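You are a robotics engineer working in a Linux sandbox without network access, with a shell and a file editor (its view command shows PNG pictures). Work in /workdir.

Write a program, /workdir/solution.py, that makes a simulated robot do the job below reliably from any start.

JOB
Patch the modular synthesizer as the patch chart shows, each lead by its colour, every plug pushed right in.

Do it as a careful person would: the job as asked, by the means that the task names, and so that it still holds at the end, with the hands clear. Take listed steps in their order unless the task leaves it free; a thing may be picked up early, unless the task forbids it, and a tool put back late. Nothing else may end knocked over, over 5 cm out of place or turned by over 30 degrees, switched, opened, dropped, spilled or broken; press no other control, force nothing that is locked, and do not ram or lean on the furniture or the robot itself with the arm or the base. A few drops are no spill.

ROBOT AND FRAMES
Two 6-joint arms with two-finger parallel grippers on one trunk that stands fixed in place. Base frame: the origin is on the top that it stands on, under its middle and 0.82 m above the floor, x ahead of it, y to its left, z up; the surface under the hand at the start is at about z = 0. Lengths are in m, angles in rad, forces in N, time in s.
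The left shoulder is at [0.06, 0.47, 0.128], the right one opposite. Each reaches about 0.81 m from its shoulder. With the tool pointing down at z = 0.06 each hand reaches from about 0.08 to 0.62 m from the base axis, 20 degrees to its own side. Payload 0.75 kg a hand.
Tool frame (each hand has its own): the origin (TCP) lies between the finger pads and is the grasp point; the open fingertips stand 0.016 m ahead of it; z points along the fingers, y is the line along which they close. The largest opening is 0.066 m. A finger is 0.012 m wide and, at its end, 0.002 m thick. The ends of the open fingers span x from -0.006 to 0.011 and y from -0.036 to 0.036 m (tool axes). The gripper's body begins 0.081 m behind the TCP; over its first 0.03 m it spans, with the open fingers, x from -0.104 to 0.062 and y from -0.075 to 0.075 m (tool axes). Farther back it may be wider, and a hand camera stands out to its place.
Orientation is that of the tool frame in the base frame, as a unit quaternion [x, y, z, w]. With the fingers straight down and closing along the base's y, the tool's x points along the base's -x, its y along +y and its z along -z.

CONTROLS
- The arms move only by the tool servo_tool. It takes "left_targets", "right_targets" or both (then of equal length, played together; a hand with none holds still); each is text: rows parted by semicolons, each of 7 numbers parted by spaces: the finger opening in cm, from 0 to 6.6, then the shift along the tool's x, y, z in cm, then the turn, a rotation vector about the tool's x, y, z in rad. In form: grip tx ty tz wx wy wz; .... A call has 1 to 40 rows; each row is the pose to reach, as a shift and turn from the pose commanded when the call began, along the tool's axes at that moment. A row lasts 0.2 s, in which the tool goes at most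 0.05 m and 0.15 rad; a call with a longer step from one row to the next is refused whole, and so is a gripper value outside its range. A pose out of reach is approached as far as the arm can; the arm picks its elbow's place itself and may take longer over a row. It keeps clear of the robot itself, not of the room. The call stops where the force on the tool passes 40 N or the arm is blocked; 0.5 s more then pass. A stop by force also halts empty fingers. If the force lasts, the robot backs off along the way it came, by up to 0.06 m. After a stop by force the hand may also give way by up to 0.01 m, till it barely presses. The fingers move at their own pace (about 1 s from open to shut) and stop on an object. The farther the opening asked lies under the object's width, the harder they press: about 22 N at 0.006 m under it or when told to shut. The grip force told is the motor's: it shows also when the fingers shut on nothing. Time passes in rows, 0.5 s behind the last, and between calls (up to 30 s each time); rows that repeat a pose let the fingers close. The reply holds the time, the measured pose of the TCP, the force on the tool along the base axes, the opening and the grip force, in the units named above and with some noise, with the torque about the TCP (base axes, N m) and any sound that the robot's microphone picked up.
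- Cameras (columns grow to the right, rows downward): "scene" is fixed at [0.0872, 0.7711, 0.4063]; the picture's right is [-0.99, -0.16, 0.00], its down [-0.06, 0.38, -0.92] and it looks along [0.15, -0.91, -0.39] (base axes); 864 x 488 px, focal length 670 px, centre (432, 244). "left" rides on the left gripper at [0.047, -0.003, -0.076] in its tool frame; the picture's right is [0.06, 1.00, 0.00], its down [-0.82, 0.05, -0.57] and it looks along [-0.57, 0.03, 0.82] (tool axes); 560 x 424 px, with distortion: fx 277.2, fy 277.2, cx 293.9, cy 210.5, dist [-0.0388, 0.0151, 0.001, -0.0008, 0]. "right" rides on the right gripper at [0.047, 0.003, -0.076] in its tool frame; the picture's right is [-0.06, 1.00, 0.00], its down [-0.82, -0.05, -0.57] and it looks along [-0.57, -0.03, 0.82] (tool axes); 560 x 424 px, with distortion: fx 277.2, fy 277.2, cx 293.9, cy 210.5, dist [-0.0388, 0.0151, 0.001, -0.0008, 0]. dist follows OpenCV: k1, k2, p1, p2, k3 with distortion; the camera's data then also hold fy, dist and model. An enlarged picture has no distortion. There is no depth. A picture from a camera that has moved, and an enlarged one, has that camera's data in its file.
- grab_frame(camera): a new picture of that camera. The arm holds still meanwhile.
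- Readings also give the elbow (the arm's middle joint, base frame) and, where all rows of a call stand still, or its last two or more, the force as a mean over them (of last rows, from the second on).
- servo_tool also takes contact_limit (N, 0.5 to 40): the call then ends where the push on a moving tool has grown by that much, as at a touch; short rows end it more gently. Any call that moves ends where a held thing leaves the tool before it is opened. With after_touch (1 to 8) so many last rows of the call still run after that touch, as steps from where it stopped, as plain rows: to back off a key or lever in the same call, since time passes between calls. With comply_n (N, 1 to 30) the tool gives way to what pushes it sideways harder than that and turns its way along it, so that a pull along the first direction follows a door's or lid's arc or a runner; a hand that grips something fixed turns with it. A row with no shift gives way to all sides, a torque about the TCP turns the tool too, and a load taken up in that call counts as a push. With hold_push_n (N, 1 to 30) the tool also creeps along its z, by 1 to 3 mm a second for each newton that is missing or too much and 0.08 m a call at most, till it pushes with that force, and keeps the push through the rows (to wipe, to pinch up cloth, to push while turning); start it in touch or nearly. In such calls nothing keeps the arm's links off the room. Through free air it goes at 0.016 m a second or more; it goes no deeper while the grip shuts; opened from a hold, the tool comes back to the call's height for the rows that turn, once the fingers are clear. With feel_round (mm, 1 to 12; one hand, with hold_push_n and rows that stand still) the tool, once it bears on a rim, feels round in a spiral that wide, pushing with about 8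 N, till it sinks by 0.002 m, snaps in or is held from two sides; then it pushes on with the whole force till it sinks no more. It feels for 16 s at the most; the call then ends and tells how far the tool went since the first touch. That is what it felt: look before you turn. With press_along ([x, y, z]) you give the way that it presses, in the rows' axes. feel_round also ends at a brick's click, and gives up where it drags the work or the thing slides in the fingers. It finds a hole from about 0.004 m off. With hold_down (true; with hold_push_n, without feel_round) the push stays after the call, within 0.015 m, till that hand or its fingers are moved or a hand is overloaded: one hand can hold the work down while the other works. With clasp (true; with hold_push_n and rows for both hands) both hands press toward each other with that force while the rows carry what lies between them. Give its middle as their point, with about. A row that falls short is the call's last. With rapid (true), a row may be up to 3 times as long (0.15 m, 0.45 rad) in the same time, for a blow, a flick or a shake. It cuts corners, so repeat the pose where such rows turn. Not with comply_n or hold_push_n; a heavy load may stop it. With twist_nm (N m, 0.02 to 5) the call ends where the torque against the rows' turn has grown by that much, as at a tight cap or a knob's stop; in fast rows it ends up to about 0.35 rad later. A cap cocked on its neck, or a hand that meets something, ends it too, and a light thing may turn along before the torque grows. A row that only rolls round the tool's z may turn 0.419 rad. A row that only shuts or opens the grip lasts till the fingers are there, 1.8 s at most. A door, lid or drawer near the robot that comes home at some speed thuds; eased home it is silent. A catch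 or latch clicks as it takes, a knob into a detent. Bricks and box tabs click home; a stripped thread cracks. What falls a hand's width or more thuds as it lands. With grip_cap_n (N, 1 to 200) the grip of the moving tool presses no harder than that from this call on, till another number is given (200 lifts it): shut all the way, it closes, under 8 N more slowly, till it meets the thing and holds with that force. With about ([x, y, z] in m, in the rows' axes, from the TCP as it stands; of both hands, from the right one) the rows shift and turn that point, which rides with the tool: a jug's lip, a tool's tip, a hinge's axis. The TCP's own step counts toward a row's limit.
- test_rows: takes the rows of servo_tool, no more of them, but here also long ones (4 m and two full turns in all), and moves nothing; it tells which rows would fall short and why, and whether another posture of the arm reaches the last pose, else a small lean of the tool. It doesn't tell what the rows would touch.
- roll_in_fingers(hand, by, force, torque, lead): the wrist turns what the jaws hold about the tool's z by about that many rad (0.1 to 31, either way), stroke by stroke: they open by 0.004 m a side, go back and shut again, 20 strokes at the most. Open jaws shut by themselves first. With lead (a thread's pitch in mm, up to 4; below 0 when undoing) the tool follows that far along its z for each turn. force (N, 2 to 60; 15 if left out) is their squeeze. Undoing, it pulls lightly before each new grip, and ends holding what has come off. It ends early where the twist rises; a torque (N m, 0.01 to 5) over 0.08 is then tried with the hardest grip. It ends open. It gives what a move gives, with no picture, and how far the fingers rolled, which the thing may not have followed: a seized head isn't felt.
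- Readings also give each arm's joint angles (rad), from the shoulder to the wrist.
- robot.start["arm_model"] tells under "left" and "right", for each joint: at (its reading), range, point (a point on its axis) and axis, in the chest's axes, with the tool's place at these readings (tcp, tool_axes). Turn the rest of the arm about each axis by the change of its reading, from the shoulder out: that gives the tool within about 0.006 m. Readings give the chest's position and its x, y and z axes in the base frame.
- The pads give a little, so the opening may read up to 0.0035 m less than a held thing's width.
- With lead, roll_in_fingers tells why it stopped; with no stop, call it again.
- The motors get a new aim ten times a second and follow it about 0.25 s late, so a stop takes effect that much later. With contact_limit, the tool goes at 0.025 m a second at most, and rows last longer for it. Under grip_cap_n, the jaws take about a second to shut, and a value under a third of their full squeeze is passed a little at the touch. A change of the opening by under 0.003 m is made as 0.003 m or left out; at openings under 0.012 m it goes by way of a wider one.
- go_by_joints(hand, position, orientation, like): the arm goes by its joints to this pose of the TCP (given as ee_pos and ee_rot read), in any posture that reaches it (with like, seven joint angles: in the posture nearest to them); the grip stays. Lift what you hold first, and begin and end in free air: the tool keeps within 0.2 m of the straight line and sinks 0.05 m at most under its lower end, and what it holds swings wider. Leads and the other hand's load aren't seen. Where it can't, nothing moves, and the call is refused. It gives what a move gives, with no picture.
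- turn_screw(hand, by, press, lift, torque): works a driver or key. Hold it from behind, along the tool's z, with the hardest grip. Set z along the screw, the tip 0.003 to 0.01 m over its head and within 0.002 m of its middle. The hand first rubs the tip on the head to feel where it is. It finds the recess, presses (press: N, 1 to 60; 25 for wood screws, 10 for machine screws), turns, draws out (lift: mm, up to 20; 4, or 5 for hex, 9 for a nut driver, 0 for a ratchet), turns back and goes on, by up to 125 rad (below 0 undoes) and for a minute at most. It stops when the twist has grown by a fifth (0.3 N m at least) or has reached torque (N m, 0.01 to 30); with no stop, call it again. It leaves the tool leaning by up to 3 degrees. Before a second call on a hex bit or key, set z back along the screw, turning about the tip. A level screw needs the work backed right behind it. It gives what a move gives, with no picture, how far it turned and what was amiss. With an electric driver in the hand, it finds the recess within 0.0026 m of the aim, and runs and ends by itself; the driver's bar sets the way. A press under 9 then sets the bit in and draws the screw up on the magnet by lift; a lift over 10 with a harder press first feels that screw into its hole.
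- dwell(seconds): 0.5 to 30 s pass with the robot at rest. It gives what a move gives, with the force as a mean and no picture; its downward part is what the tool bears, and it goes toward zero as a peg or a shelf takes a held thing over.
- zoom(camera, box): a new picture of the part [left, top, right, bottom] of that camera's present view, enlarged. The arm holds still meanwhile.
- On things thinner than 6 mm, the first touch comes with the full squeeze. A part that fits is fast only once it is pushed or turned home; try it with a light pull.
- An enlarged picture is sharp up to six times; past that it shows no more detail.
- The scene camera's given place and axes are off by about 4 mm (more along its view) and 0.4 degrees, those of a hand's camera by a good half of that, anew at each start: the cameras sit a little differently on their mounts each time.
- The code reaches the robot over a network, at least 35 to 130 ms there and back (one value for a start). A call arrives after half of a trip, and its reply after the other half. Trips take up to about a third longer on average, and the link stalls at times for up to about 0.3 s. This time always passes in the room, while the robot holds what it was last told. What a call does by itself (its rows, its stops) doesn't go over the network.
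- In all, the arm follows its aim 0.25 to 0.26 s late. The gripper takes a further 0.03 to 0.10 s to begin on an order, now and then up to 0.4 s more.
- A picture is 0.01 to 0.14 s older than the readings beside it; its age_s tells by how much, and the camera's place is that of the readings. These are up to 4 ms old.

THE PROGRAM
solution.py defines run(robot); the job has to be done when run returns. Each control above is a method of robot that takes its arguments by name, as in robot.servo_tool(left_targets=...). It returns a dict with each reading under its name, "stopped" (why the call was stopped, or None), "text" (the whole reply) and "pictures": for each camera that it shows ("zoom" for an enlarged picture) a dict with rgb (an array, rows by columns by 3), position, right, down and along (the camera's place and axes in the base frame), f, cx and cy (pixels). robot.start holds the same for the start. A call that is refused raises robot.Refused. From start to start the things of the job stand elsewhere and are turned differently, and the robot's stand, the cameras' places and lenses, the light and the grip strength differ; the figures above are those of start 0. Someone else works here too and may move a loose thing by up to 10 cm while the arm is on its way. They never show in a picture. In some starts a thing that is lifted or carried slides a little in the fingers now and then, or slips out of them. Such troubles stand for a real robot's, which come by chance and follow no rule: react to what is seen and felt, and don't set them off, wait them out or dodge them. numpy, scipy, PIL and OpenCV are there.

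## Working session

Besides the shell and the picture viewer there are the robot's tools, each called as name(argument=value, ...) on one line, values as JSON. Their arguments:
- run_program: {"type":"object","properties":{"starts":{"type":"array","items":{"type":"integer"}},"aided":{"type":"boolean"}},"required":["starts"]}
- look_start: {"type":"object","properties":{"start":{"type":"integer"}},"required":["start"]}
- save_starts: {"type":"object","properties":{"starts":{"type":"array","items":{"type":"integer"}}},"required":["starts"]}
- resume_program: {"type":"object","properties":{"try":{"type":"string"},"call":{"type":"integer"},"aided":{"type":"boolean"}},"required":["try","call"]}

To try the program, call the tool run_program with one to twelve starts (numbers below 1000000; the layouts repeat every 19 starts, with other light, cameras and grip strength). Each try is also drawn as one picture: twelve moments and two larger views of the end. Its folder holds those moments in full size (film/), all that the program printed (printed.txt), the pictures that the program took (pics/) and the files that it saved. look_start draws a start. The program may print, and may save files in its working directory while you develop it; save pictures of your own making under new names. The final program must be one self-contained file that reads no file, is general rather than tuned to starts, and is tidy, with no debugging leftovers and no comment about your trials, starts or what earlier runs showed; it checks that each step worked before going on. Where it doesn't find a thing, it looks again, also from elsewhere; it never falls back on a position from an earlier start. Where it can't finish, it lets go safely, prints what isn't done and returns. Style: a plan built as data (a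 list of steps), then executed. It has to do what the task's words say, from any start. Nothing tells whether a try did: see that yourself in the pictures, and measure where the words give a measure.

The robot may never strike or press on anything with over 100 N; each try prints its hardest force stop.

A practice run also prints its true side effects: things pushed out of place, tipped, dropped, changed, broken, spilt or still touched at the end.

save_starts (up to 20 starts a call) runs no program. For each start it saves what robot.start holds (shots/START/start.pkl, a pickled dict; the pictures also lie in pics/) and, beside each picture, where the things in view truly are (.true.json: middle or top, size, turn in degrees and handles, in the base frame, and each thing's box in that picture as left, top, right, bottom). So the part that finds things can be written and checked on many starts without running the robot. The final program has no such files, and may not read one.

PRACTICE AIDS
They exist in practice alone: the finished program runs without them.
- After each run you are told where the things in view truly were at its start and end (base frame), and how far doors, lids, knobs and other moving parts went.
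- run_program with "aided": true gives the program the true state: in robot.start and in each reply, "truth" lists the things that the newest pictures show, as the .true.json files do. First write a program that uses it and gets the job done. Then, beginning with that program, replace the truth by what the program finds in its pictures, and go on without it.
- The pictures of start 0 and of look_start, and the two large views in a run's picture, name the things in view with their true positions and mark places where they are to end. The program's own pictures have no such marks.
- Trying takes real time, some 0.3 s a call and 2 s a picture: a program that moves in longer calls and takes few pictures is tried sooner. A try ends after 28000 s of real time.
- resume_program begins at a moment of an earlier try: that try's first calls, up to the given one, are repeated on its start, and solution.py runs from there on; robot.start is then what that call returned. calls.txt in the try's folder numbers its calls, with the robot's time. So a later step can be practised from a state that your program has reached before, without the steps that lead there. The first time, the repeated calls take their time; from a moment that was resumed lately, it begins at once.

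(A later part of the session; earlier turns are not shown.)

```bash
cd /workdir; sed -n 270,530p src/g_job.py; cat dev/wrap.py dev/lib.py dev/sv.py dev/build.sh
```

```text
        q, pose, hold = meeting
        self.go(giver, q, anchor)
        self.check_held(giver)
        taker.grip = AJAR
        self.go(taker, taker.chain.true_joints(*backed(pose, 0.06)))
        taker.move(*backed(pose, 0.03))
        taker.rest()
        middle = middle_of(to_world(giver.pose(), giver.hold))
        plug = self.fit_held(giver, lead, [eye.look(middle, 0.08) for eye in (taker, giver)])
        pose = aim(plug, hold, pose[1], 0.05)
        if gripper(AJAR).gap(pose, gripper(giver.opening()), giver.pose()) < -0.001:
            raise Trouble("the plug has shifted in the fingers")
        self.close_on(taker, hold, pose)
        self.let_go(giver, AJAR, 0.055)
        self.check_held(taker)
        return taker

    def let_go(self, hand, opening, way):
        hand.set_grip(opening)
        hand.hold = None
        hand.move(*backed(hand.pose(), way))
        hand.rest()

    # ---- setting a plug

    def jack_views(self, hand, jack):
        """Both cameras' views of a jack, made to agree, and the jack's place as this hand sees it."""
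        place = self.panel.jack(jack)
        views, shifts = [eye.look(place + 0.017 * UP, 0.1) for eye in (hand, hand.other)], []
        for view in views:
            rings = self.panel.rings(view, 0.0025)
            rings = {jack: rings[jack]} if jack in rings else rings
            shifts.append(np.median([view.on_level([pixel], PANEL_Z)[0] - self.panel.jack(key)
                                     for key, pixel in rings.items()], 0) if rings else None)
        known = [shift for shift in shifts if shift is not None]
        if len(known) == 2:
            views[1].place = views[1].place + known[0] - known[1]
        return views, place + (known[0] if known else 0.0)

    def set_plug(self, hand, lead, jack):
        """Bring an upright plug over its jack and push it home."""
        watcher = hand.other
        for _ in range(3):
            place = self.panel.jack(jack)
            pose, _ = self.room.plan_setting(hand, hand.hold, place, self.cord_goal(lead))
            if pose is None:
                raise Trouble(f"the {hand.name} hand can't reach jack {jack}")
            p, rot = pose
            self.go(hand, hand.chain.true_joints(p + 0.07 * UP, rot), self.anchor(lead))
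            self.check_held(hand)
            self.watch(hand, pose, place)
            if self.check_panel(watcher) and norm(self.panel.jack(jack) - place) < 0.004:
                break
        else:
            raise Trouble("the synthesizer is not where it was")
        for _ in range(4):
            hand.move(p + 0.02 * UP, rot, pace=0.015)
            hand.settle(p + 0.02 * UP, rot, 0.003, hand.hold[0], 2)
            hand.rest()
            self.check_held(hand)
            views, place = self.jack_views(hand, jack)
            self.fit_held(hand, lead, views)
            if not is_upright(hand.hold):
                hand.move(p + 0.07 * UP, rot)
                raise Trouble("the plug has shifted in the fingers")
            p, rot = aim((place, -UP), hand.hold, rot)
            if self.enter(hand, p, rot):
                return self.push_home(hand, lead, jack, place, rot)
        hand.move(p + 0.07 * UP, rot)
        raise Trouble(f"the pin doesn't find jack {jack}")

    def watch(self, hand, pose, place):
        """Place the other hand's camera so that it sees a plug go into its jack."""
        p, rot = pose
        postures = hand.chain.true_joints(np.array([p + 0.02 * UP, p, p + 0.07 * UP, backed(pose, 0.05)[0]]), rot)
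        points = np.vstack([along_plug((place + 0.02 * UP, -UP)), along_plug((place, -UP))[:3]])
        level = unit((place - hand.other.chain.shoulder) * [1, 1, 0])
        self.go_to_see([hand.other], points, (0.17, 0.36), along=unit(level - 0.9 * UP), apart=1.0,
                       unlike=[unit(place + 0.03 * UP - hand.camera_at(p + 0.02 * UP, rot)[0])], other=(postures, 0.012))

    def height(self, hand, p, rot):
        """How far the plug in a hand is above where the pose (p, rot) has it."""
        return (to_world(hand.pose(), hand.hold)[0] - to_world((p, rot), hand.hold)[0])[2]

    def enter(self, hand, p, rot):
        """Slip the pin into the jack with a light push; tells whether it is in.

        The joints stick and slip, so the pin is aimed over and over until it stops on the arc
        along which the shoulder will take it to the hole.
        """
        tip = hand.hold[0] + PIN * hand.hold[1]
        for within in np.linspace(0.0003, 0.0008, 14):
            now, axes = hand.pose()
            off, arc = now + axes @ tip - p - rot @ tip - PIN * UP, hand.chain.jacobian(hand.joints(), tip)[:, 1]
            if norm(off - arc * off[2] / arc[2]) < within and -0.0005 < off[2] < 0.0065:
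                break
            hand.move(p + PIN * UP + arc * np.clip(off[2], 0.002, 0.0045) / arc[2], rot, pace=0.003)
        hand.sink(off[2] + 0.004, tip)
        if self.height(hand, p, rot) > 0.0105:
            self.push(hand, p, rot, (2, 4))
        if self.height(hand, p, rot) > 0.0112:
            return False
        hand.way = np.sign(hand.chain.true_joints(p, rot) - hand.chain.true_joints(p + PIN * UP, rot)) * [0, 1, 1, 1, 1, 1]
        return True

    def push(self, hand, p, rot, forces):
        """Push straight down.  The soft joints would push askew, so each is wound up by its share."""
        pad, side = hand.hold[0] - hand.hold[1] * slant_and_behind(hand.hold)[1], np.zeros(3)
        for force in forces:
            q = hand.chain.true_joints(p + beyond(self.height(hand, p, rot), 0.003) * UP, rot)
            wind = hand.chain.jacobian(q, hand.hold[0]).T @ (side - force * UP) / STIFFNESS
            hand.servo([hand.chain.read_pose(q + hand.lead[:, 0] + hand.lead[:, 1] * hand.way + wind)] * 3)
            now, axes = hand.pose()
            side[:2] -= 600 * (now + axes @ pad - p - rot @ pad)[:2]
            if force >= 8 and self.height(hand, p, rot) < 0.0:
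                break

    def push_home(self, hand, lead, jack, place, rot):
        """Push a plug that is in its jack until it is seen to be home, and let it go."""
        self.plugged[jack] = lead
        for forces in ((2, 5, 8, 10, 12, 14, 15), (5, 9, 12, 15, 17), (6, 10, 14, 17, 20)):
            self.push(hand, *aim((place, -UP), hand.hold, rot), forces)
            hand.rest()
            views, _ = self.jack_views(hand, jack)
            plug = self.fit_held(hand, lead, views)
            if plug[0][2] < PANEL_Z + HOME_WITHIN or slant_and_behind(hand.hold)[1] < 0.007:
                break
        self.let_go(hand, 0.019, 0.04)
        self.refurnish()
        views, _ = self.jack_views(hand, jack)
        hand.move(hand.pose()[0] + 0.03 * UP, rot)
        self.judge(lead, jack, measure_plug(views, lead.colour, (plug[0], -UP)))

    def judge(self, lead, jack, plug):
        """Note whether a plug as measured is home in its jack."""
        off = None if plug is None else plug[0] - self.panel.jack(jack)
        if off is None or norm(off[:2]) > 0.003 or off[2] > HOME_WITHIN:
            raise Trouble(f"the {lead.name} plug is not seen to be home in jack {jack}")
        self.home.add(jack)

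    def press_again(self, lead, jack):
        """Look at a jack in which a plug was left, and push that home if it stands out."""
        place = self.panel.jack(jack)
        level, views, plug = -np.sign(place[1]) * Y, [], None
        for view in itertools.islice(self.views_of(self.hands, along_plug((place, -UP)), (0.17, 0.3), 0.1,
                                                   along=unit(level - UP), apart=0.8), 4):
            views.append(view)
            plug = measure_plug(views, lead.colour, (place + 0.002 * UP, -UP)) if len(views) > 1 else None
            if plug is not None:
                break
        if plug is None or norm((plug[0] - place)[:2]) > 0.004:
            self.plugged.pop(jack)
            self.find_panel()
            raise Trouble(f"jack {jack} has no plug in it")
        if plug[0][2] < PANEL_Z + HOME_WITHIN:
            return self.judge(lead, jack, plug)
        hold, plug = hold_at(UPRIGHT, ON_BARREL), (plug[0], -UP)
        self.room.furnish(self.panel, self.chart, set(self.plugged) - {jack})
        options = [(*self.room.plan_setting(hand, hold, place, self.cord_goal(lead)), hand) for hand in self.hands]
        pose, _, hand = min(options, key=lambda option: option[1])
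        if pose is None:
            raise Trouble(f"no hand can reach jack {jack}")
        hand.grip = AJAR
        self.go(hand, hand.chain.true_joints(*backed(pose, 0.05)))
        self.watch(hand, pose, place)
        self.close_on(hand, hold, aim(plug, hold, pose[1]))
        views, place = self.jack_views(hand, jack)
        self.fit_held(hand, lead, views)
        self.push_home(hand, lead, jack, place, pose[1])

    def lay_down(self, hand, lead):
        """Put the plug in a hand down on a free spot near by, and let it go."""
        n, rng, anchor = 4000, self.room.rng, self.anchor(lead)
        rot = tool_axes(rng.uniform(-np.pi, np.pi, n), rng.uniform(-0.9, 0.9, n))
        p = hand.pose()[0] * [1, 1, 0] + rng.uniform([-0.2, -0.25, 0.02], [0.2, 0.25, 0.06], (n, 3))
        plug, q = to_world((p, rot), hand.hold), hand.chain.true_joints(p, rot)
        lowest = np.minimum(plug[0] + PIN * plug[1], plug[0] - (BARREL + RELIEF) * plug[1])[:, 2]
        costs = (strain(hand, q) + unless(lowest > MAT_Z + 0.005) + 40 * middle_of(plug)[:, 2] + 3 * norm(p - lead.place)
                 + (0.0 if anchor is None else 60 * beyond(norm(tail_of(plug) - anchor), CORD - 0.12)))
        i, _ = cheapest(costs, lambda i: unless(self.room.gap(hand, q[i], AJAR, -0.02) > 0.025)
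                        + unless(self.room.gap(hand, q[i], AJAR) > 0.002), 600)
        if i is not None:
            self.go(hand, q[i], anchor)
        lead.place = hand.pose()[0]
        self.let_go(hand, AJAR, 0.04)

    def recover(self, lead, jack, give_up):
        """After trouble, part the hands.  One keeps a loose plug, or lays it down if `give_up`."""
        keeper = next((hand for hand in self.hands if hand.hold and hand.grips_plug() and jack not in self.plugged), None)
        for hand in self.hands:
            if hand is keeper:
                continue
            if hand.hold and keeper is None:
                lead.place = hand.pose()[0] * [1, 1, 0] + 0.03 * UP
            if hand.grip < WIDE:
                self.let_go(hand, max(hand.grip, 0.019), 0.04)
        self.refurnish()
        if keeper and give_up:
            self.lay_down(keeper, lead)

    def plug_in(self, lead, jack):
        """Get a plug of a lead home in a jack."""
        setter, failures = None, 0
        for attempt in range(TRIES):
            try:
                if attempt:
                    self.recover(lead, jack, failures >= 3)
                if jack in self.plugged:
                    return self.press_again(lead, jack)
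                hand = next((hand for hand in self.hands if hand.hold), None)
                if hand is None:
                    failures = 0
                    hand, setter = self.pick_up(lead, jack)
                for _ in range(4):
                    if hand is setter and is_upright(hand.hold):
                        return self.set_plug(hand, lead, jack)
                    hand = self.hand_over(hand, setter, lead, jack)
                raise Trouble("the plug doesn't come upright")
            except Trouble as trouble:
                say(f"{lead.name} lead, jack {jack}: {trouble}; trying again")
                failures += 1
        self.recover(lead, jack, True)
        raise Trouble(f"the {lead.name} lead is not home in jack {jack}")

    def withdraw(self):
        """Take both hands clear."""
        for hand in self.hands:
            self.park(hand)

    # ---- the plan

    def patch_steps(self):
        """Leads that would lie over other leads' jacks come last; of each, the nearer jack first."""
        steps, left = [], list(self.leads)
        while left:
            lead = min(left, key=lambda lead: (
                sum(passes_over(lead, jack) for other in left if other is not lead for jack in other.jacks),
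                0.0 if lead.place is None else -min(norm(self.panel.jack(jack) - lead.place) for jack in lead.jacks)))
            left.remove(lead)
            if lead.place is not None:
                lead.jacks.sort(key=lambda jack: norm(self.panel.jack(jack) - lead.place))
            steps += [("plug_in", lead, jack) for jack in lead.jacks]
        return steps


def execute(job, plan):
    for action, *arguments in plan:
        getattr(job, action)(*arguments)


def run(robot):
    job = Job(robot)
    execute(job, [("calibrate",), ("read_chart",), ("survey",)])
    execute(job, job.patch_steps() + [("withdraw",)])


import pickle, sys, time, os, traceback
np.set_printoptions(precision=3, suppress=True, linewidth=200)
_log=None; _n=[0,0]; _job=[None]; _print=say
def log(*w):
    global _log
    if _log is None: _log=open('log.txt','w')
    j=_job[0]; print((' '.join(map(str,(f"[{_n[0]} {j.link.state['t']:.0f}s]" if j else '',*w)))).replace('np.float64','').replace('array','').replace('np.','').replace('([','[').replace('])',']').replace('  ',' ').replace(' ,',',').replace(', ',','),file=_log,flush=True)
def say(*w):
    log('SAY',*w); _print(*w)
def dump(name,view,png=False):
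    d={k:v for k,v in view.__dict__.items() if k not in('hand','chroma')}; d['handname']=view.hand.name if hasattr(view,'hand') else 'scene'
    d['rgb']=cv2.imencode('.jpg',view.rgb[:,:,::-1],[cv2.IMWRITE_JPEG_QUALITY,97,cv2.IMWRITE_JPEG_SAMPLING_FACTOR,0x111111])[1]
    pickle.dump(d,open(name+'.pkl','wb'))
def mm(x): return np.round(np.asarray(x)*1000,1)
def desc(h): return f"{mm(h[0])}{np.round(np.degrees([np.arctan2(h[1][0],h[1][2]),h[1][1]]))}"
_call=Link.call
def call(self,control,**a):
    r=_call(self,control,**a); _n[0]+=1
    ex=[l for l in r['text'].split('\n') if not l.startswith(('t:','left_','right_','chest','left joints','right joints'))]
    if r.get('stopped') or (control=='servo_tool' and any(k in r['text'] for k in('out of reach','thud','click','sound'))): log('REPLY',r.get('stopped'),ex)
    return r
Link.call=call
_look=Hand.look
def look(self,*a):
    v=_look(self,*a); _n[1]+=1; v.n=_n[1]; dump(f'v{v.n:03d}',v); return v
Hand.look=look
def scene(job,tag):
    if not SCENE: return
    sc=View(job.scene0); u=np.clip(sc.project(job.panel.centre+[0,0,.05]),[230,130],[864-230,488-130])
    v=job.link.call('zoom',camera='scene',box=[int(x) for x in (u[0]-230,u[1]-130,u[0]+230,u[1]+130)])['pictures']['zoom']
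    cv2.imwrite(f's{_n[0]:04d}_{tag}.jpg',v['rgb'][:,:,::-1])
_measure=measure_plug
def measure_plug(views,colour,guess):
    p=_measure(views,colour,guess)
    q=None if p is None else fit_plug(views,colour,p,(.001,.02),.001)[1]
    log('  measure',[v.n for v in views],None if p is None else (mm(p[0]),np.round(p[1],2),'d',mm(p[0]-guess[0]),np.round(q,2)))
    for v in views: v.fit=p if p is not None else guess; v.colour=colour; v.guess=guess; dump(f'v{v.n:03d}',v)
    return p
_search=search_plugs
def search_plugs(views,colour,near,within,*a):
    r=_search(views,colour,near,within,*a); im=[likeness(v,colour) for v in views]
    log('  search',name_of(colour),[v.n for v in views],[(mm(p[0]).round().tolist(),np.round(p[1],1).tolist(),round(float(plug_scores(views,im,middle_of(p)[None],p[1][None])[0]),2)) for p in r]); return r
def traced(name,after=None,shot=False):
    f=getattr(Job,name)
    def g(self,*a,**k):
        if not after: log(name,*[getattr(x,'name',x) for x in a if isinstance(x,(Hand,Lead)) or (isinstance(x,tuple) and isinstance(x[0],int))])
        r=f(self,*a,**k)
        if after: log('  '+name,after(self,a,r))
        if shot: scene(self,name)
        return r
    setattr(Job,name,g)
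for _m in('calibrate','read_chart','survey','find_panel','locate','press_again','lay_down','recover','plug_in'): traced(_m)
for _m in('pick_up','hand_over','set_plug'): traced(_m,shot=True)
traced('close_on',lambda s,a,r:(a[0].name,desc(a[1]),'w',a[0].read('width'),'at',mm(a[0].pose()[0]),'z',np.round(a[0].pose()[1][:,2],2),'err',mm(a[0].pose()[0]-a[2][0])))
traced('fit_held',lambda s,a,r:(a[0].name,desc(a[0].hold)))
_sink=Hand.sink
def sink(self,depth,tip):
    f=lambda:(lambda a,b:mm(a+b@tip))(*self.pose()); a=f(); _sink(self,depth,tip); log('  sink',a,f())
Hand.sink=sink
_pg=Room.plan_grasp
def pg(self,hand,plug,c):
    g=_pg(self,hand,plug,c); log('  grasp',hand.name,g and (round(g.cost,1),desc(g.hold),g.opening,g.setter.name),{k:round(v,1) for k,v in c.items()}); return g
Room.plan_grasp=pg
traced('enter',lambda s,a,r:(r,mm(s.height(*a)),a[0].read('contact_force'),'x',np.round(a[2][:,0],2)))
traced('push',lambda s,a,r:(mm(s.height(*a[:3])),a[0].read('contact_force')))
traced('jack_views',lambda s,a,r:mm(r[1]-s.panel.jack(a[1])))
traced('check_panel',lambda s,a,r:(r,mm(s.panel.stand)))
def save(job,k):
    link=job.link; robot=link.robot; link.robot=None; st=link.state; link.state={k:v for k,v in st.items() if k!='pictures'}
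    pickle.dump(({k:v for k,v in job.__dict__.items() if k not in('hands','link','room','leads','plugged','panel')}|{'panel':job.panel.stand},
        [{k:v for k,v in h.__dict__.items() if k not in('link','other','chain','lens')}|{'errors':h.chain.errors} for h in job.hands],
        [l.__dict__ for l in job.leads],{j:l.name for j,l in job.plugged.items()},_n,getattr(job,'order',None)),open(f'state{k:02d}.pkl','wb'))
    link.robot=robot; link.state=st; log('STATE',k,'call',_n[0])
def load(robot,f):
    d,hs,ls,pl,n,_=pickle.load(open(f,'rb')); start=dict(robot.start); start['pictures']=d['start0']['pictures']; start['arm_model']=d['start0']['arm_model']
    class R: pass
    r=R(); r.start=d['start0']; job=Job(r); job.link.robot=robot; job.link.state=robot.start; job.__dict__.update(d); job.panel=Panel(*job.panel)
    for h,x in zip(job.hands,hs): h.chain.errors=x.pop('errors'); h.__dict__.update(x)
    job.leads=[Lead(l['colour'],*l['jacks']) for l in ls]
    for a,l in zip(job.leads,ls): a.__dict__.update(l)
    job.plugged={j:[l for l in job.leads if l.name==n_][0] for j,n_ in pl.items()}; _n[:]=n; job.refurnish(); return job
def run(robot):
    try:
        if RESUME:
            job=_job[0]=load(robot,RESUME); k=int(RESUME[-6:-4])
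        else:
            job=_job[0]=Job(robot); job.start0=robot.start; job.scene0=robot.start['pictures']['scene']
            execute(job,[("calibrate",),("read_chart",),("survey",)]); k=0
            job.order=[(a[1].name,a[2]) for a in job.patch_steps()]
            log('panel',job.panel.stand,'white',[h.white for h in job.hands],'chart',job.chart[[0,2,4,6]].tolist()); log([(l.name,np.round(abs(l.colour),2),l.place) for l in job.leads]); log(job.order); save(job,0)
        for name,jack in job.order[k:k+STEPS]:
            lead=[l for l in job.leads if l.name==name][0]
            try: job.plug_in(lead,jack)
            except Trouble as t: say('GAVE UP',t)
            k+=1; save(job,k)
        if k==12: job.withdraw()
    except Exception:
        log(traceback.format_exc()); print(traceback.format_exc()[-600:])
import glob,os
for _f in sorted(glob.glob('/workdir/src/*.py')): exec(open(_f).read().replace('__name__','"x"'))
exec(open('/workdir/dev/pre.py').read())
say=print
def lastrun(): return sorted(glob.glob('/workdir/runs/0*'))[-1]
def rect(v,o,ea,eb,ra,rb,step,tick):
    a=np.arange(ra[0],ra[1],step); b=np.arange(rb[0],rb[1],step)
    im=v.sample(v.rgb,o+a[None,:,None]*ea+b[:,None,None]*eb)[:,:,::-1].copy()
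    im=(255*(im/255.)**.6).astype(np.uint8); ov=im.copy()
    for k in range(int(np.ceil(ra[0]/tick)),int(ra[1]/tick)+1):
        x=int(round((k*tick-ra[0])/step)); cv2.line(ov,(x,0),(x,len(b)),(0,255,255) if k==0 else (255,255,0),1); cv2.putText(im,f'{k*tick*1000:.0f}',(x+1,12),0,.35,(0,0,255),1)
    for k in range(int(np.ceil(rb[0]/tick)),int(rb[1]/tick)+1):
        y=int(round((k*tick-rb[0])/step)); cv2.line(ov,(0,y),(len(a),y),(0,255,255) if k==0 else (255,255,0),1); cv2.putText(im,f'{k*tick*1000:.0f}',(1,y-1),0,.35,(0,0,255),1)
    return cv2.addWeighted(im,.75,ov,.25,0)
def tile(ims,cols,name='/workdir/tmp/m.png'):
    h=max(i.shape[0] for i in ims); w=max(i.shape[1] for i in ims)
    ims=[np.pad(i,((0,h-i.shape[0]+2),(0,w-i.shape[1]+2),(0,0))) for i in ims]
    ims+=[np.zeros_like(ims[0])]*(-len(ims)%cols)
    cv2.imwrite(name,np.vstack([np.hstack(ims[i:i+cols]) for i in range(0,len(ims),cols)]))
def draw_plug(v,plug,im=None,col=(0,255,255)):
    im=(255*(v.rgb[:,:,::-1]/255.)**.7).astype(np.uint8) if im is None else im
    pts,w=outline(plug,v.place); seen=in_sight(v,pts)
    for u,s in zip(v.project(pts),seen): cv2.circle(im,tuple((u*16).astype(int)),20,col if s else (0,0,255),-1,cv2.LINE_AA,4)
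    a,b=v.project(np.array([plug[0],plug[0]+PIN*plug[1]])); cv2.line(im,tuple((a*16).astype(int)),tuple((b*16).astype(int)),(0,255,0),1,cv2.LINE_AA,4)
    return im
def white_of(v,P):
    px=[v.sample(v.rgb.astype(np.float32),(P.jack(k)+np.array([[[0,.012,0],[0,-.012,0]]])))[0] for k in P.rings(v)]
    return np.median(np.vstack(px),0)

def undump(name):
    v=View.__new__(View); v.__dict__.update(pickle.load(open(name,'rb')))
    if v.rgb.ndim<3: v.rgb=cv2.imdecode(v.rgb,1)[:,:,::-1].copy()
    return v
def V(run,n): return undump(glob.glob(f'/workdir/runs/{run}*/v{n:03d}.pkl')[0])
def offline(run,k):
    src=''.join(open(f).read() for f in sorted(glob.glob('/workdir/src/*.py')))
    d,hs,ls,pl,n,_=pickle.load(open(glob.glob(f'/workdir/runs/{run}*/state{k:02d}.pkl')[0],'rb'))
    class R: pass
    r=R(); r.start=d['start0']; job=Job(r); job.__dict__.update(d); job.panel=Panel(*job.panel)
    for h,x in zip(job.hands,hs): h.chain.errors=x.pop('errors'); h.__dict__.update(x)
    job.leads=[Lead(l['colour'],*l['jacks']) for l in ls]
    for a,l in zip(job.leads,ls): a.__dict__.update(l)
    job.plugged={j:[l for l in job.leads if l.name==n_][0] for j,n_ in pl.items()}; job.refurnish(); return job
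exec(open('/workdir/dev/lib.py').read())
run=sys.argv[1]; cols=int(sys.argv[2]); w=int(sys.argv[3]); ims=[]
for a in sys.argv[4:]:
    if a[0]=='s':
        for f in sorted(glob.glob(f'/workdir/runs/{run}*/{a}*.jpg')):
            im=cv2.imread(f); im=(255*(im/255.)**.75).astype(np.uint8); im=cv2.resize(im,(w,im.shape[0]*w//im.shape[1]),interpolation=cv2.INTER_AREA); cv2.putText(im,os.path.basename(f)[:-4],(3,14),0,.5,(255,255,255),1); ims.append(im)
        continue
    lo,_,hi=a.partition('-')
    for n in range(int(lo),int(hi or lo)+1):
        v=V(run,n); im=draw_plug(v,v.fit) if getattr(v,'fit',None) is not None else (255*(v.rgb[:,:,::-1]/255.)**.75).astype(np.uint8)
        im=cv2.resize(im,(w,im.shape[0]*w//im.shape[1]),interpolation=cv2.INTER_AREA); cv2.putText(im,f'{n} {v.handname}',(3,14),0,.5,(255,255,255),1); ims.append(im)
tile(ims,cols)
#!/bin/bash
# usage: build.sh STEPS [RESUME] 
cd /workdir; (cat src/*.py dev/wrap.py; echo "STEPS=${1:-12}; RESUME='${2}'; SCENE=${SCENE:-1}") > solution.py; python3 -m pyflakes solution.py 2>/dev/null | head; python3 -c "import ast;ast.parse(open('solution.py').read())"
```

```bash
cd /workdir; ls runs/021_start0 | grep -v '^v' | grep -v '^s[0-9]' | head -30; ls runs/021_start0/film; ls runs/021_start0/*.jpg | wc -l; grep -E 'SAY|plug_in|REPLY' runs/021_start0/log.txt | cut -c1-170
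```

```text
calls.txt
film
film.png
log.txt
pics
printed.txt
solution.py
state00.pkl
state01.pkl
state02.pkl
state03.pkl
state04.pkl
state05.pkl
state06.pkl
state07.pkl
state08.pkl
state09.pkl
state10.pkl
state11.pkl
state12.pkl
00_0s.png
01_48s.png
02_117s.png
03_199s.png
04_309s.png
05_479s.png
06_739s.png
07_913s.png
08_1132s.png
09_1397s.png
10_1808s.png
11_2113s.png
41
[82 139s] plug_in purple (3,1)
[151 231s] plug_in purple (4,1)
[201 331s] SAY purple lead,jack (4,1): the hands find no way to meet; trying again
[201 331s] SAY purple lead,jack (4,1): the hands find no way to meet; trying again
[201 331s] SAY purple lead,jack (4,1): the hands find no way to meet; trying again
[203 338s] REPLY stopped in row 4 (right hand): the held thing left the tool; the commanded pose is now the measured one ['stopped in row 4 (right hand): the held thing l
[204 339s] SAY purple lead,jack (4,1): the right hand was stopped: stopped in row 4 (right hand): the held thing left the tool; the commanded pose is now the measured one
[303 475s] plug_in orange (5,0)
[407 606s] plug_in orange (3,2)
[419 627s] SAY orange lead,jack (3,2): the orange plug is no longer where it was seen; trying again
[440 666s] SAY orange lead,jack (3,2): the orange plug is no longer where it was seen; trying again
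[477 724s] SAY orange lead,jack (3,2): the plug has shifted in the fingers; trying again
[553 830s] plug_in red (0,0)
[630 940s] plug_in red (1,0)
[667 1003s] SAY red lead,jack (1,0): the plug has shifted in the fingers; trying again
[746 1108s] plug_in yellow (2,0)
[852 1267s] SAY yellow lead,jack (2,0): the yellow plug can't be made out in the left hand; trying again
[863 1288s] plug_in yellow (0,1)
[890 1338s] SAY yellow lead,jack (0,1): the hands find no way to meet; trying again
[890 1338s] SAY yellow lead,jack (0,1): the hands find no way to meet; trying again
[890 1338s] SAY yellow lead,jack (0,1): the hands find no way to meet; trying again
[977 1475s] plug_in green (5,1)
[1065 1599s] SAY green lead,jack (5,1): the green plug can't be made out in the right hand; trying again
[1075 1616s] plug_in green (2,1)
[1143 1707s] plug_in blue (1,2)
[1242 1840s] SAY blue lead,jack (1,2): the pin doesn't find jack (1,2); trying again
[1268 1864s] plug_in blue (3,0)
[1391 2044s] SAY blue lead,jack (3,0): the blue plug is not seen to be home in jack (3,0); trying again
```

View /workdir/runs/021_start0/film.png

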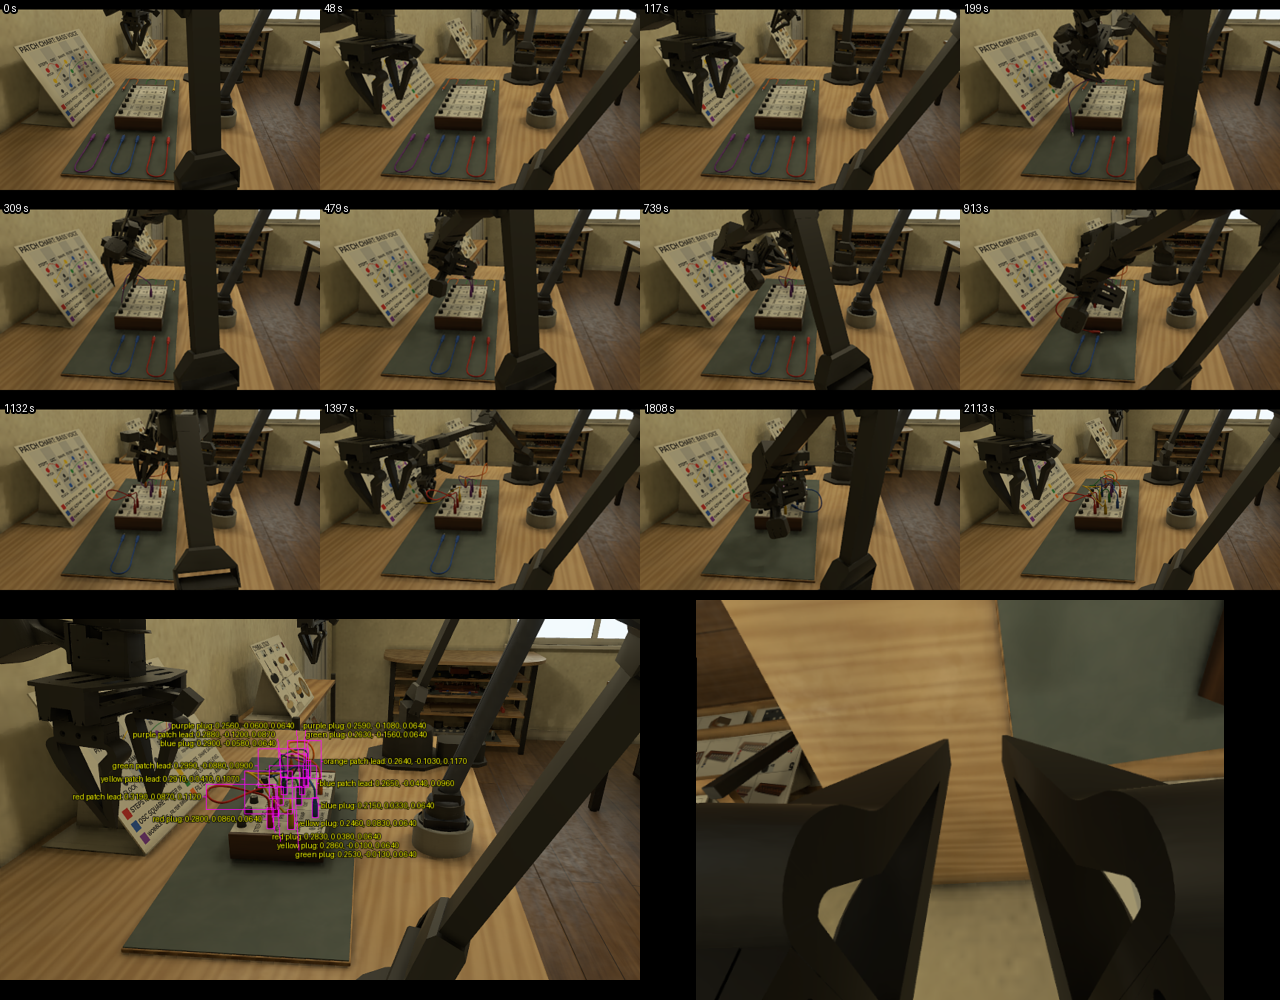

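```bash
cd /workdir; ls runs/021_start0/s*.jpg | xargs -n1 basename | tr '\n' ' '; python3 dev/sv.py 021_start0 4 480 s0 >/dev/null; python3 -c "
import cv2; im=cv2.imread('/workdir/tmp/m.png'); print(im.shape); cv2.imwrite('/workdir/tmp/m1.png', im[:1100]); cv2.imwrite('/workdir/tmp/m2.png', im[1096:])"
```

```text
s0104_pick_up.jpg s0123_hand_over.jpg s0151_set_plug.jpg s0201_pick_up.jpg s0230_pick_up.jpg s0251_hand_over.jpg s0271_hand_over.jpg s0303_set_plug.jpg s0326_pick_up.jpg s0342_hand_over.jpg s0361_hand_over.jpg s0407_set_plug.jpg s0467_pick_up.jpg s0495_hand_over.jpg s0512_hand_over.jpg s0553_set_plug.jpg s0577_pick_up.jpg s0594_hand_over.jpg s0630_set_plug.jpg s0656_pick_up.jpg s0685_hand_over.jpg s0704_hand_over.jpg s0746_set_plug.jpg s0771_pick_up.jpg s0792_hand_over.jpg s0890_pick_up.jpg s0922_pick_up.jpg s0938_hand_over.jpg s0977_set_plug.jpg s1001_pick_up.jpg s1020_hand_over.jpg s1038_hand_over.jpg s1099_pick_up.jpg s1115_hand_over.jpg s1143_set_plug.jpg s1169_pick_up.jpg s1189_hand_over.jpg s1268_set_plug.jpg s1303_pick_up.jpg s1322_hand_over.jpg s1340_hand_over.jpg (2184, 1928, 3)
```

View /workdir/tmp/m1.png

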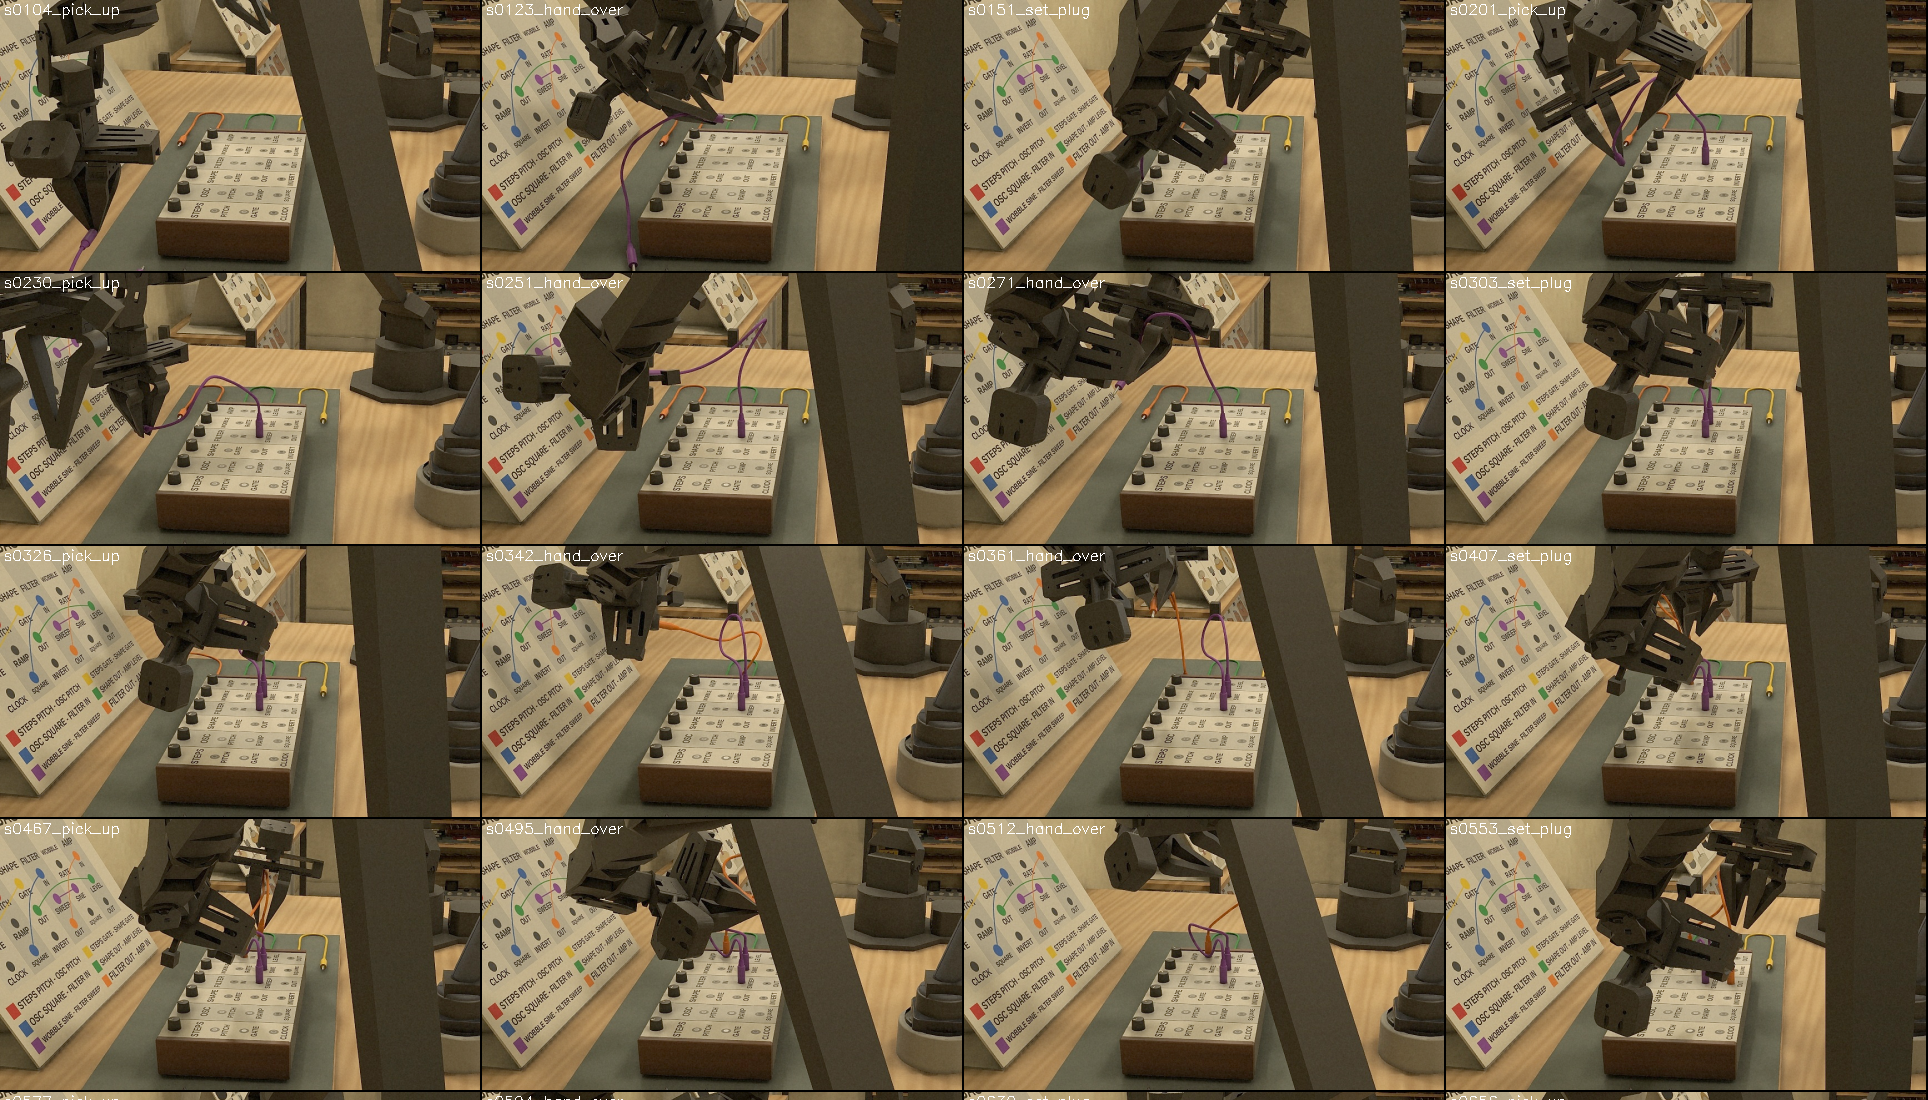

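```bash
cd /workdir; python3 dev/sv.py 021_start0 4 480 s057 s059 s06 s07 s08 s09 s1 >/dev/null; python3 -c "
import cv2; im=cv2.imread('/workdir/tmp/m.png'); print(im.shape)"
```

```text
(1911, 1928, 3)
```

View /workdir/tmp/m.png

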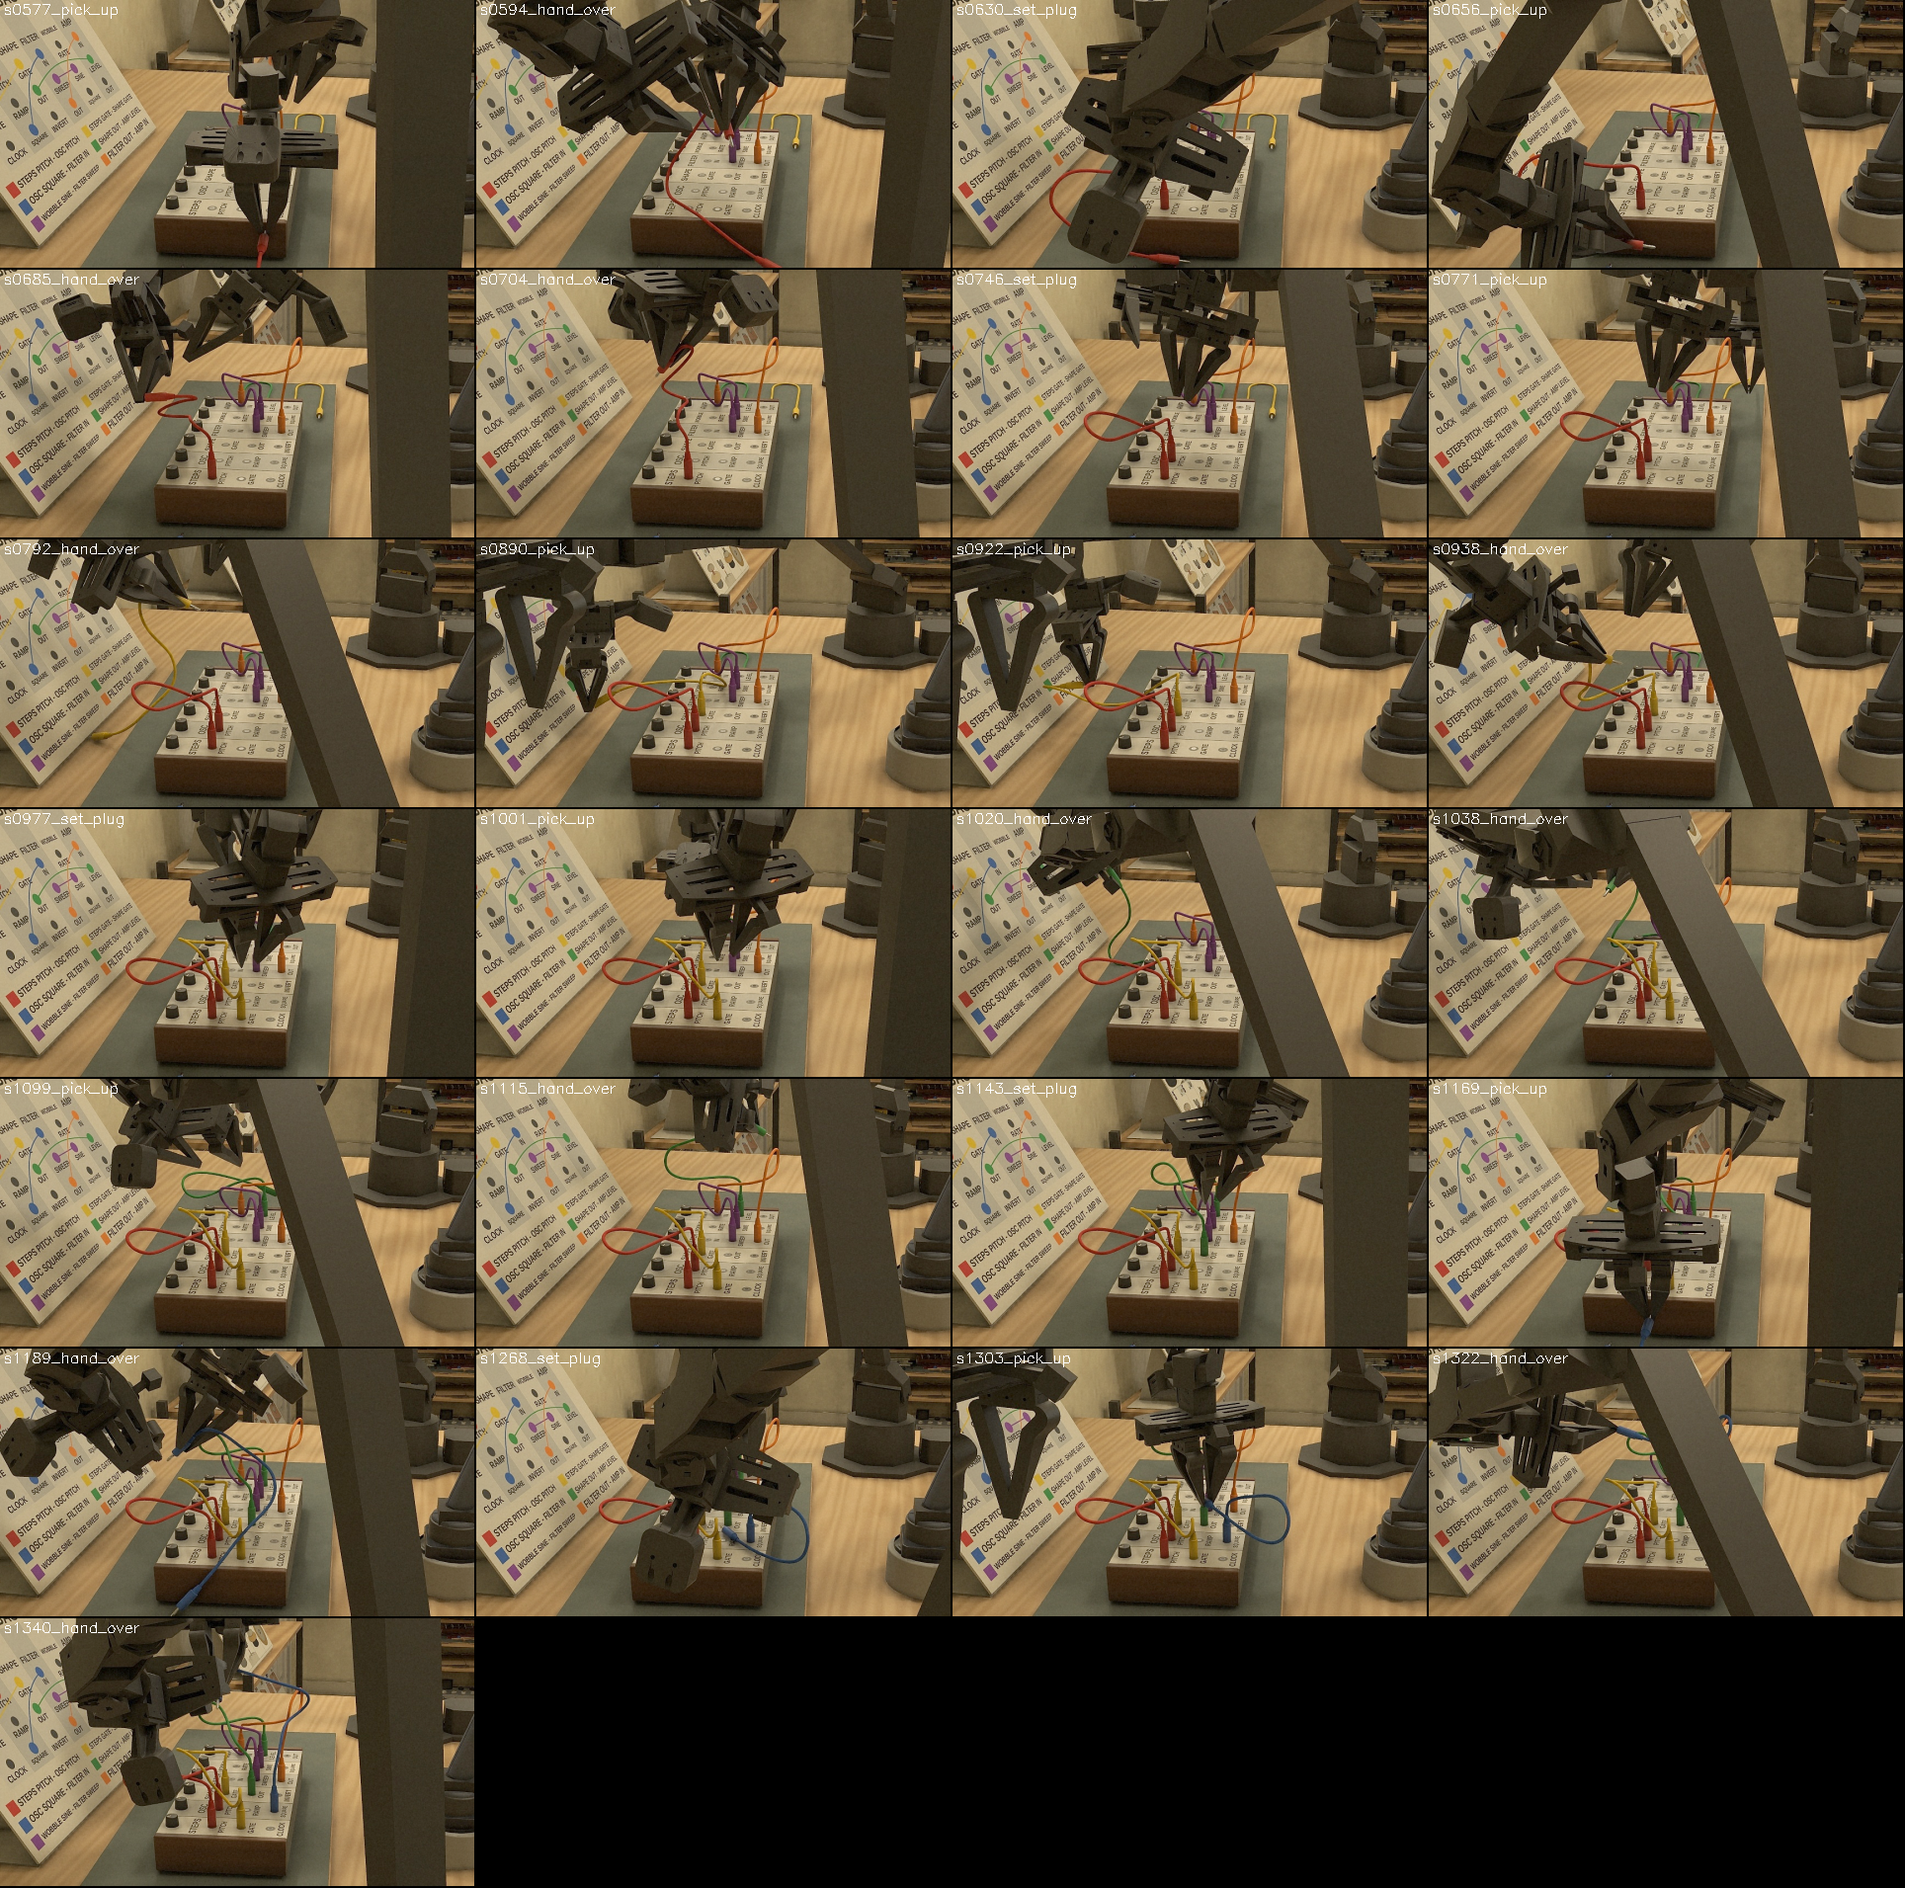

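```bash
cd /workdir; grep -E 'SAY|plug_in|REPLY|check_panel|find_panel' runs/021_start2/log.txt | cut -c1-140; ls runs/021_start2/s*.jpg | xargs -n1 basename | tr '\n' ' '
```

```text
[72 108s] plug_in purple (3,1)
[124 188s]  check_panel (True,[288.2,11., 4.7])
[148 210s] plug_in purple (4,1)
[200 287s]  check_panel (True,[288.2,11., 4.7])
[236 326s] SAY purple lead,jack (4,1): the purple plug is not seen to be home in jack (4,1); trying again
[290 382s] plug_in orange (5,0)
[340 456s]  check_panel (True,[288.2,11., 4.7])
[365 480s] plug_in orange (3,2)
[417 560s]  check_panel (True,[288.2,11., 4.7])
[440 580s] plug_in red (0,0)
[493 658s]  check_panel (True,[288.2,11., 4.7])
[521 684s] plug_in red (1,0)
[570 762s]  check_panel (True,[288.2,11., 4.7])
[622 821s] plug_in yellow (2,0)
[677 909s]  check_panel (True,[288.2,11., 4.7])
[702 933s] plug_in yellow (0,1)
[740 984s] REPLY None ['heard: thud']
[748 994s]  check_panel (True,[288.2,11., 4.7])
[777 1022s] plug_in green (5,1)
[808 1063s] SAY green lead,jack (5,1): the plug has shifted in the fingers; trying again
[860 1151s]  check_panel (True,[288.2,11., 4.7])
[865 1155s] SAY green lead,jack (5,1): the green plug can't be made out in the right hand; trying again
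[871 1166s]  check_panel (True,[288.2,11., 4.7])
[901 1196s] plug_in green (2,1)
[936 1252s] SAY green lead,jack (2,1): the plug has shifted in the fingers; trying again
[948 1270s] SAY green lead,jack (2,1): the plug has shifted in the fingers; trying again
[978 1319s]  check_panel (True,[288.2,11., 4.7])
[1006 1345s] plug_in blue (1,2)
[1029 1382s] SAY blue lead,jack (1,2): the left hand has no plug in its fingers; trying again
[1080 1454s]  check_panel (True,[288.2,11., 4.7])
[1120 1500s] SAY blue lead,jack (1,2): the pin doesn't find jack (1,2); trying again
[1125 1506s]  check_panel (True,[288.2,11., 4.7])
[1171 1563s] SAY blue lead,jack (1,2): the pin doesn't find jack (1,2); trying again
[1176 1570s]  check_panel (True,[288.2,11., 4.7])
[1204 1597s] plug_in blue (3,0)
[1244 1667s] SAY blue lead,jack (3,0): the right hand has no plug in its fingers; trying again
[1258 1689s] SAY blue lead,jack (3,0): the plug has shifted in the fingers; trying again
[1272 1719s] SAY blue lead,jack (3,0): the plug has shifted in the fingers; trying again
[1330 1804s]  check_panel (True,[288.2,11., 4.7])
[1382 1869s] SAY blue lead,jack (3,0): the pin doesn't find jack (3,0); trying again
[1388 1878s]  check_panel (True,[288.2,11., 4.7])
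[1433 1929s] SAY blue lead,jack (3,0): the pin doesn't find jack (3,0); trying again
[1438 1934s]  check_panel (True,[288.2,11., 4.7])
[1480 1982s] SAY blue lead,jack (3,0): the pin doesn't find jack (3,0); trying again
[1555 2089s] find_panel
[1558 2094s]  check_panel (False,[246.8,-42.7,464. ])
[1563 2103s] find_panel
[1566 2108s]  check_panel (False,[246.7,-42.8,463.6])
[1571 2115s]  check_panel (True,[246.7,-42.8,463.6])
[1617 2164s] SAY blue lead,jack (3,0): the pin doesn't find jack (3,0); trying again
[1622 2170s]  check_panel (True,[246.7,-42.8,463.6])
s0094_pick_up.jpg s0116_hand_over.jpg s0148_set_plug.jpg s0173_pick_up.jpg s0194_hand_over.jpg s0313_pick_up.jpg s0333_hand_over.jpg s0365_set_plug.jpg s0391_pick_up.jpg s0411_hand_over.jpg s0440_set_plug.jpg s0466_pick_up.jpg s0486_hand_over.jpg s0521_set_plug.jpg s0543_pick_up.jpg s0563_hand_over.jpg s0622_set_plug.jpg s0648_pick_up.jpg s0669_hand_over.jpg s0702_set_plug.jpg s0726_pick_up.jpg s0743_hand_over.jpg s0777_set_plug.jpg s0800_pick_up.jpg s0830_hand_over.jpg s0851_hand_over.jpg s0901_set_plug.jpg s0927_pick_up.jpg s0972_hand_over.jpg s1006_set_plug.jpg s1052_pick_up.jpg s1074_hand_over.jpg s1204_set_plug.jpg s1226_pick_up.jpg s1302_pick_up.jpg s1322_hand_over.jpg s1511_pick_up.jpg s1531_hand_over.jpg s1549_hand_over.jpg s1647_set_plug.jpg 
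```

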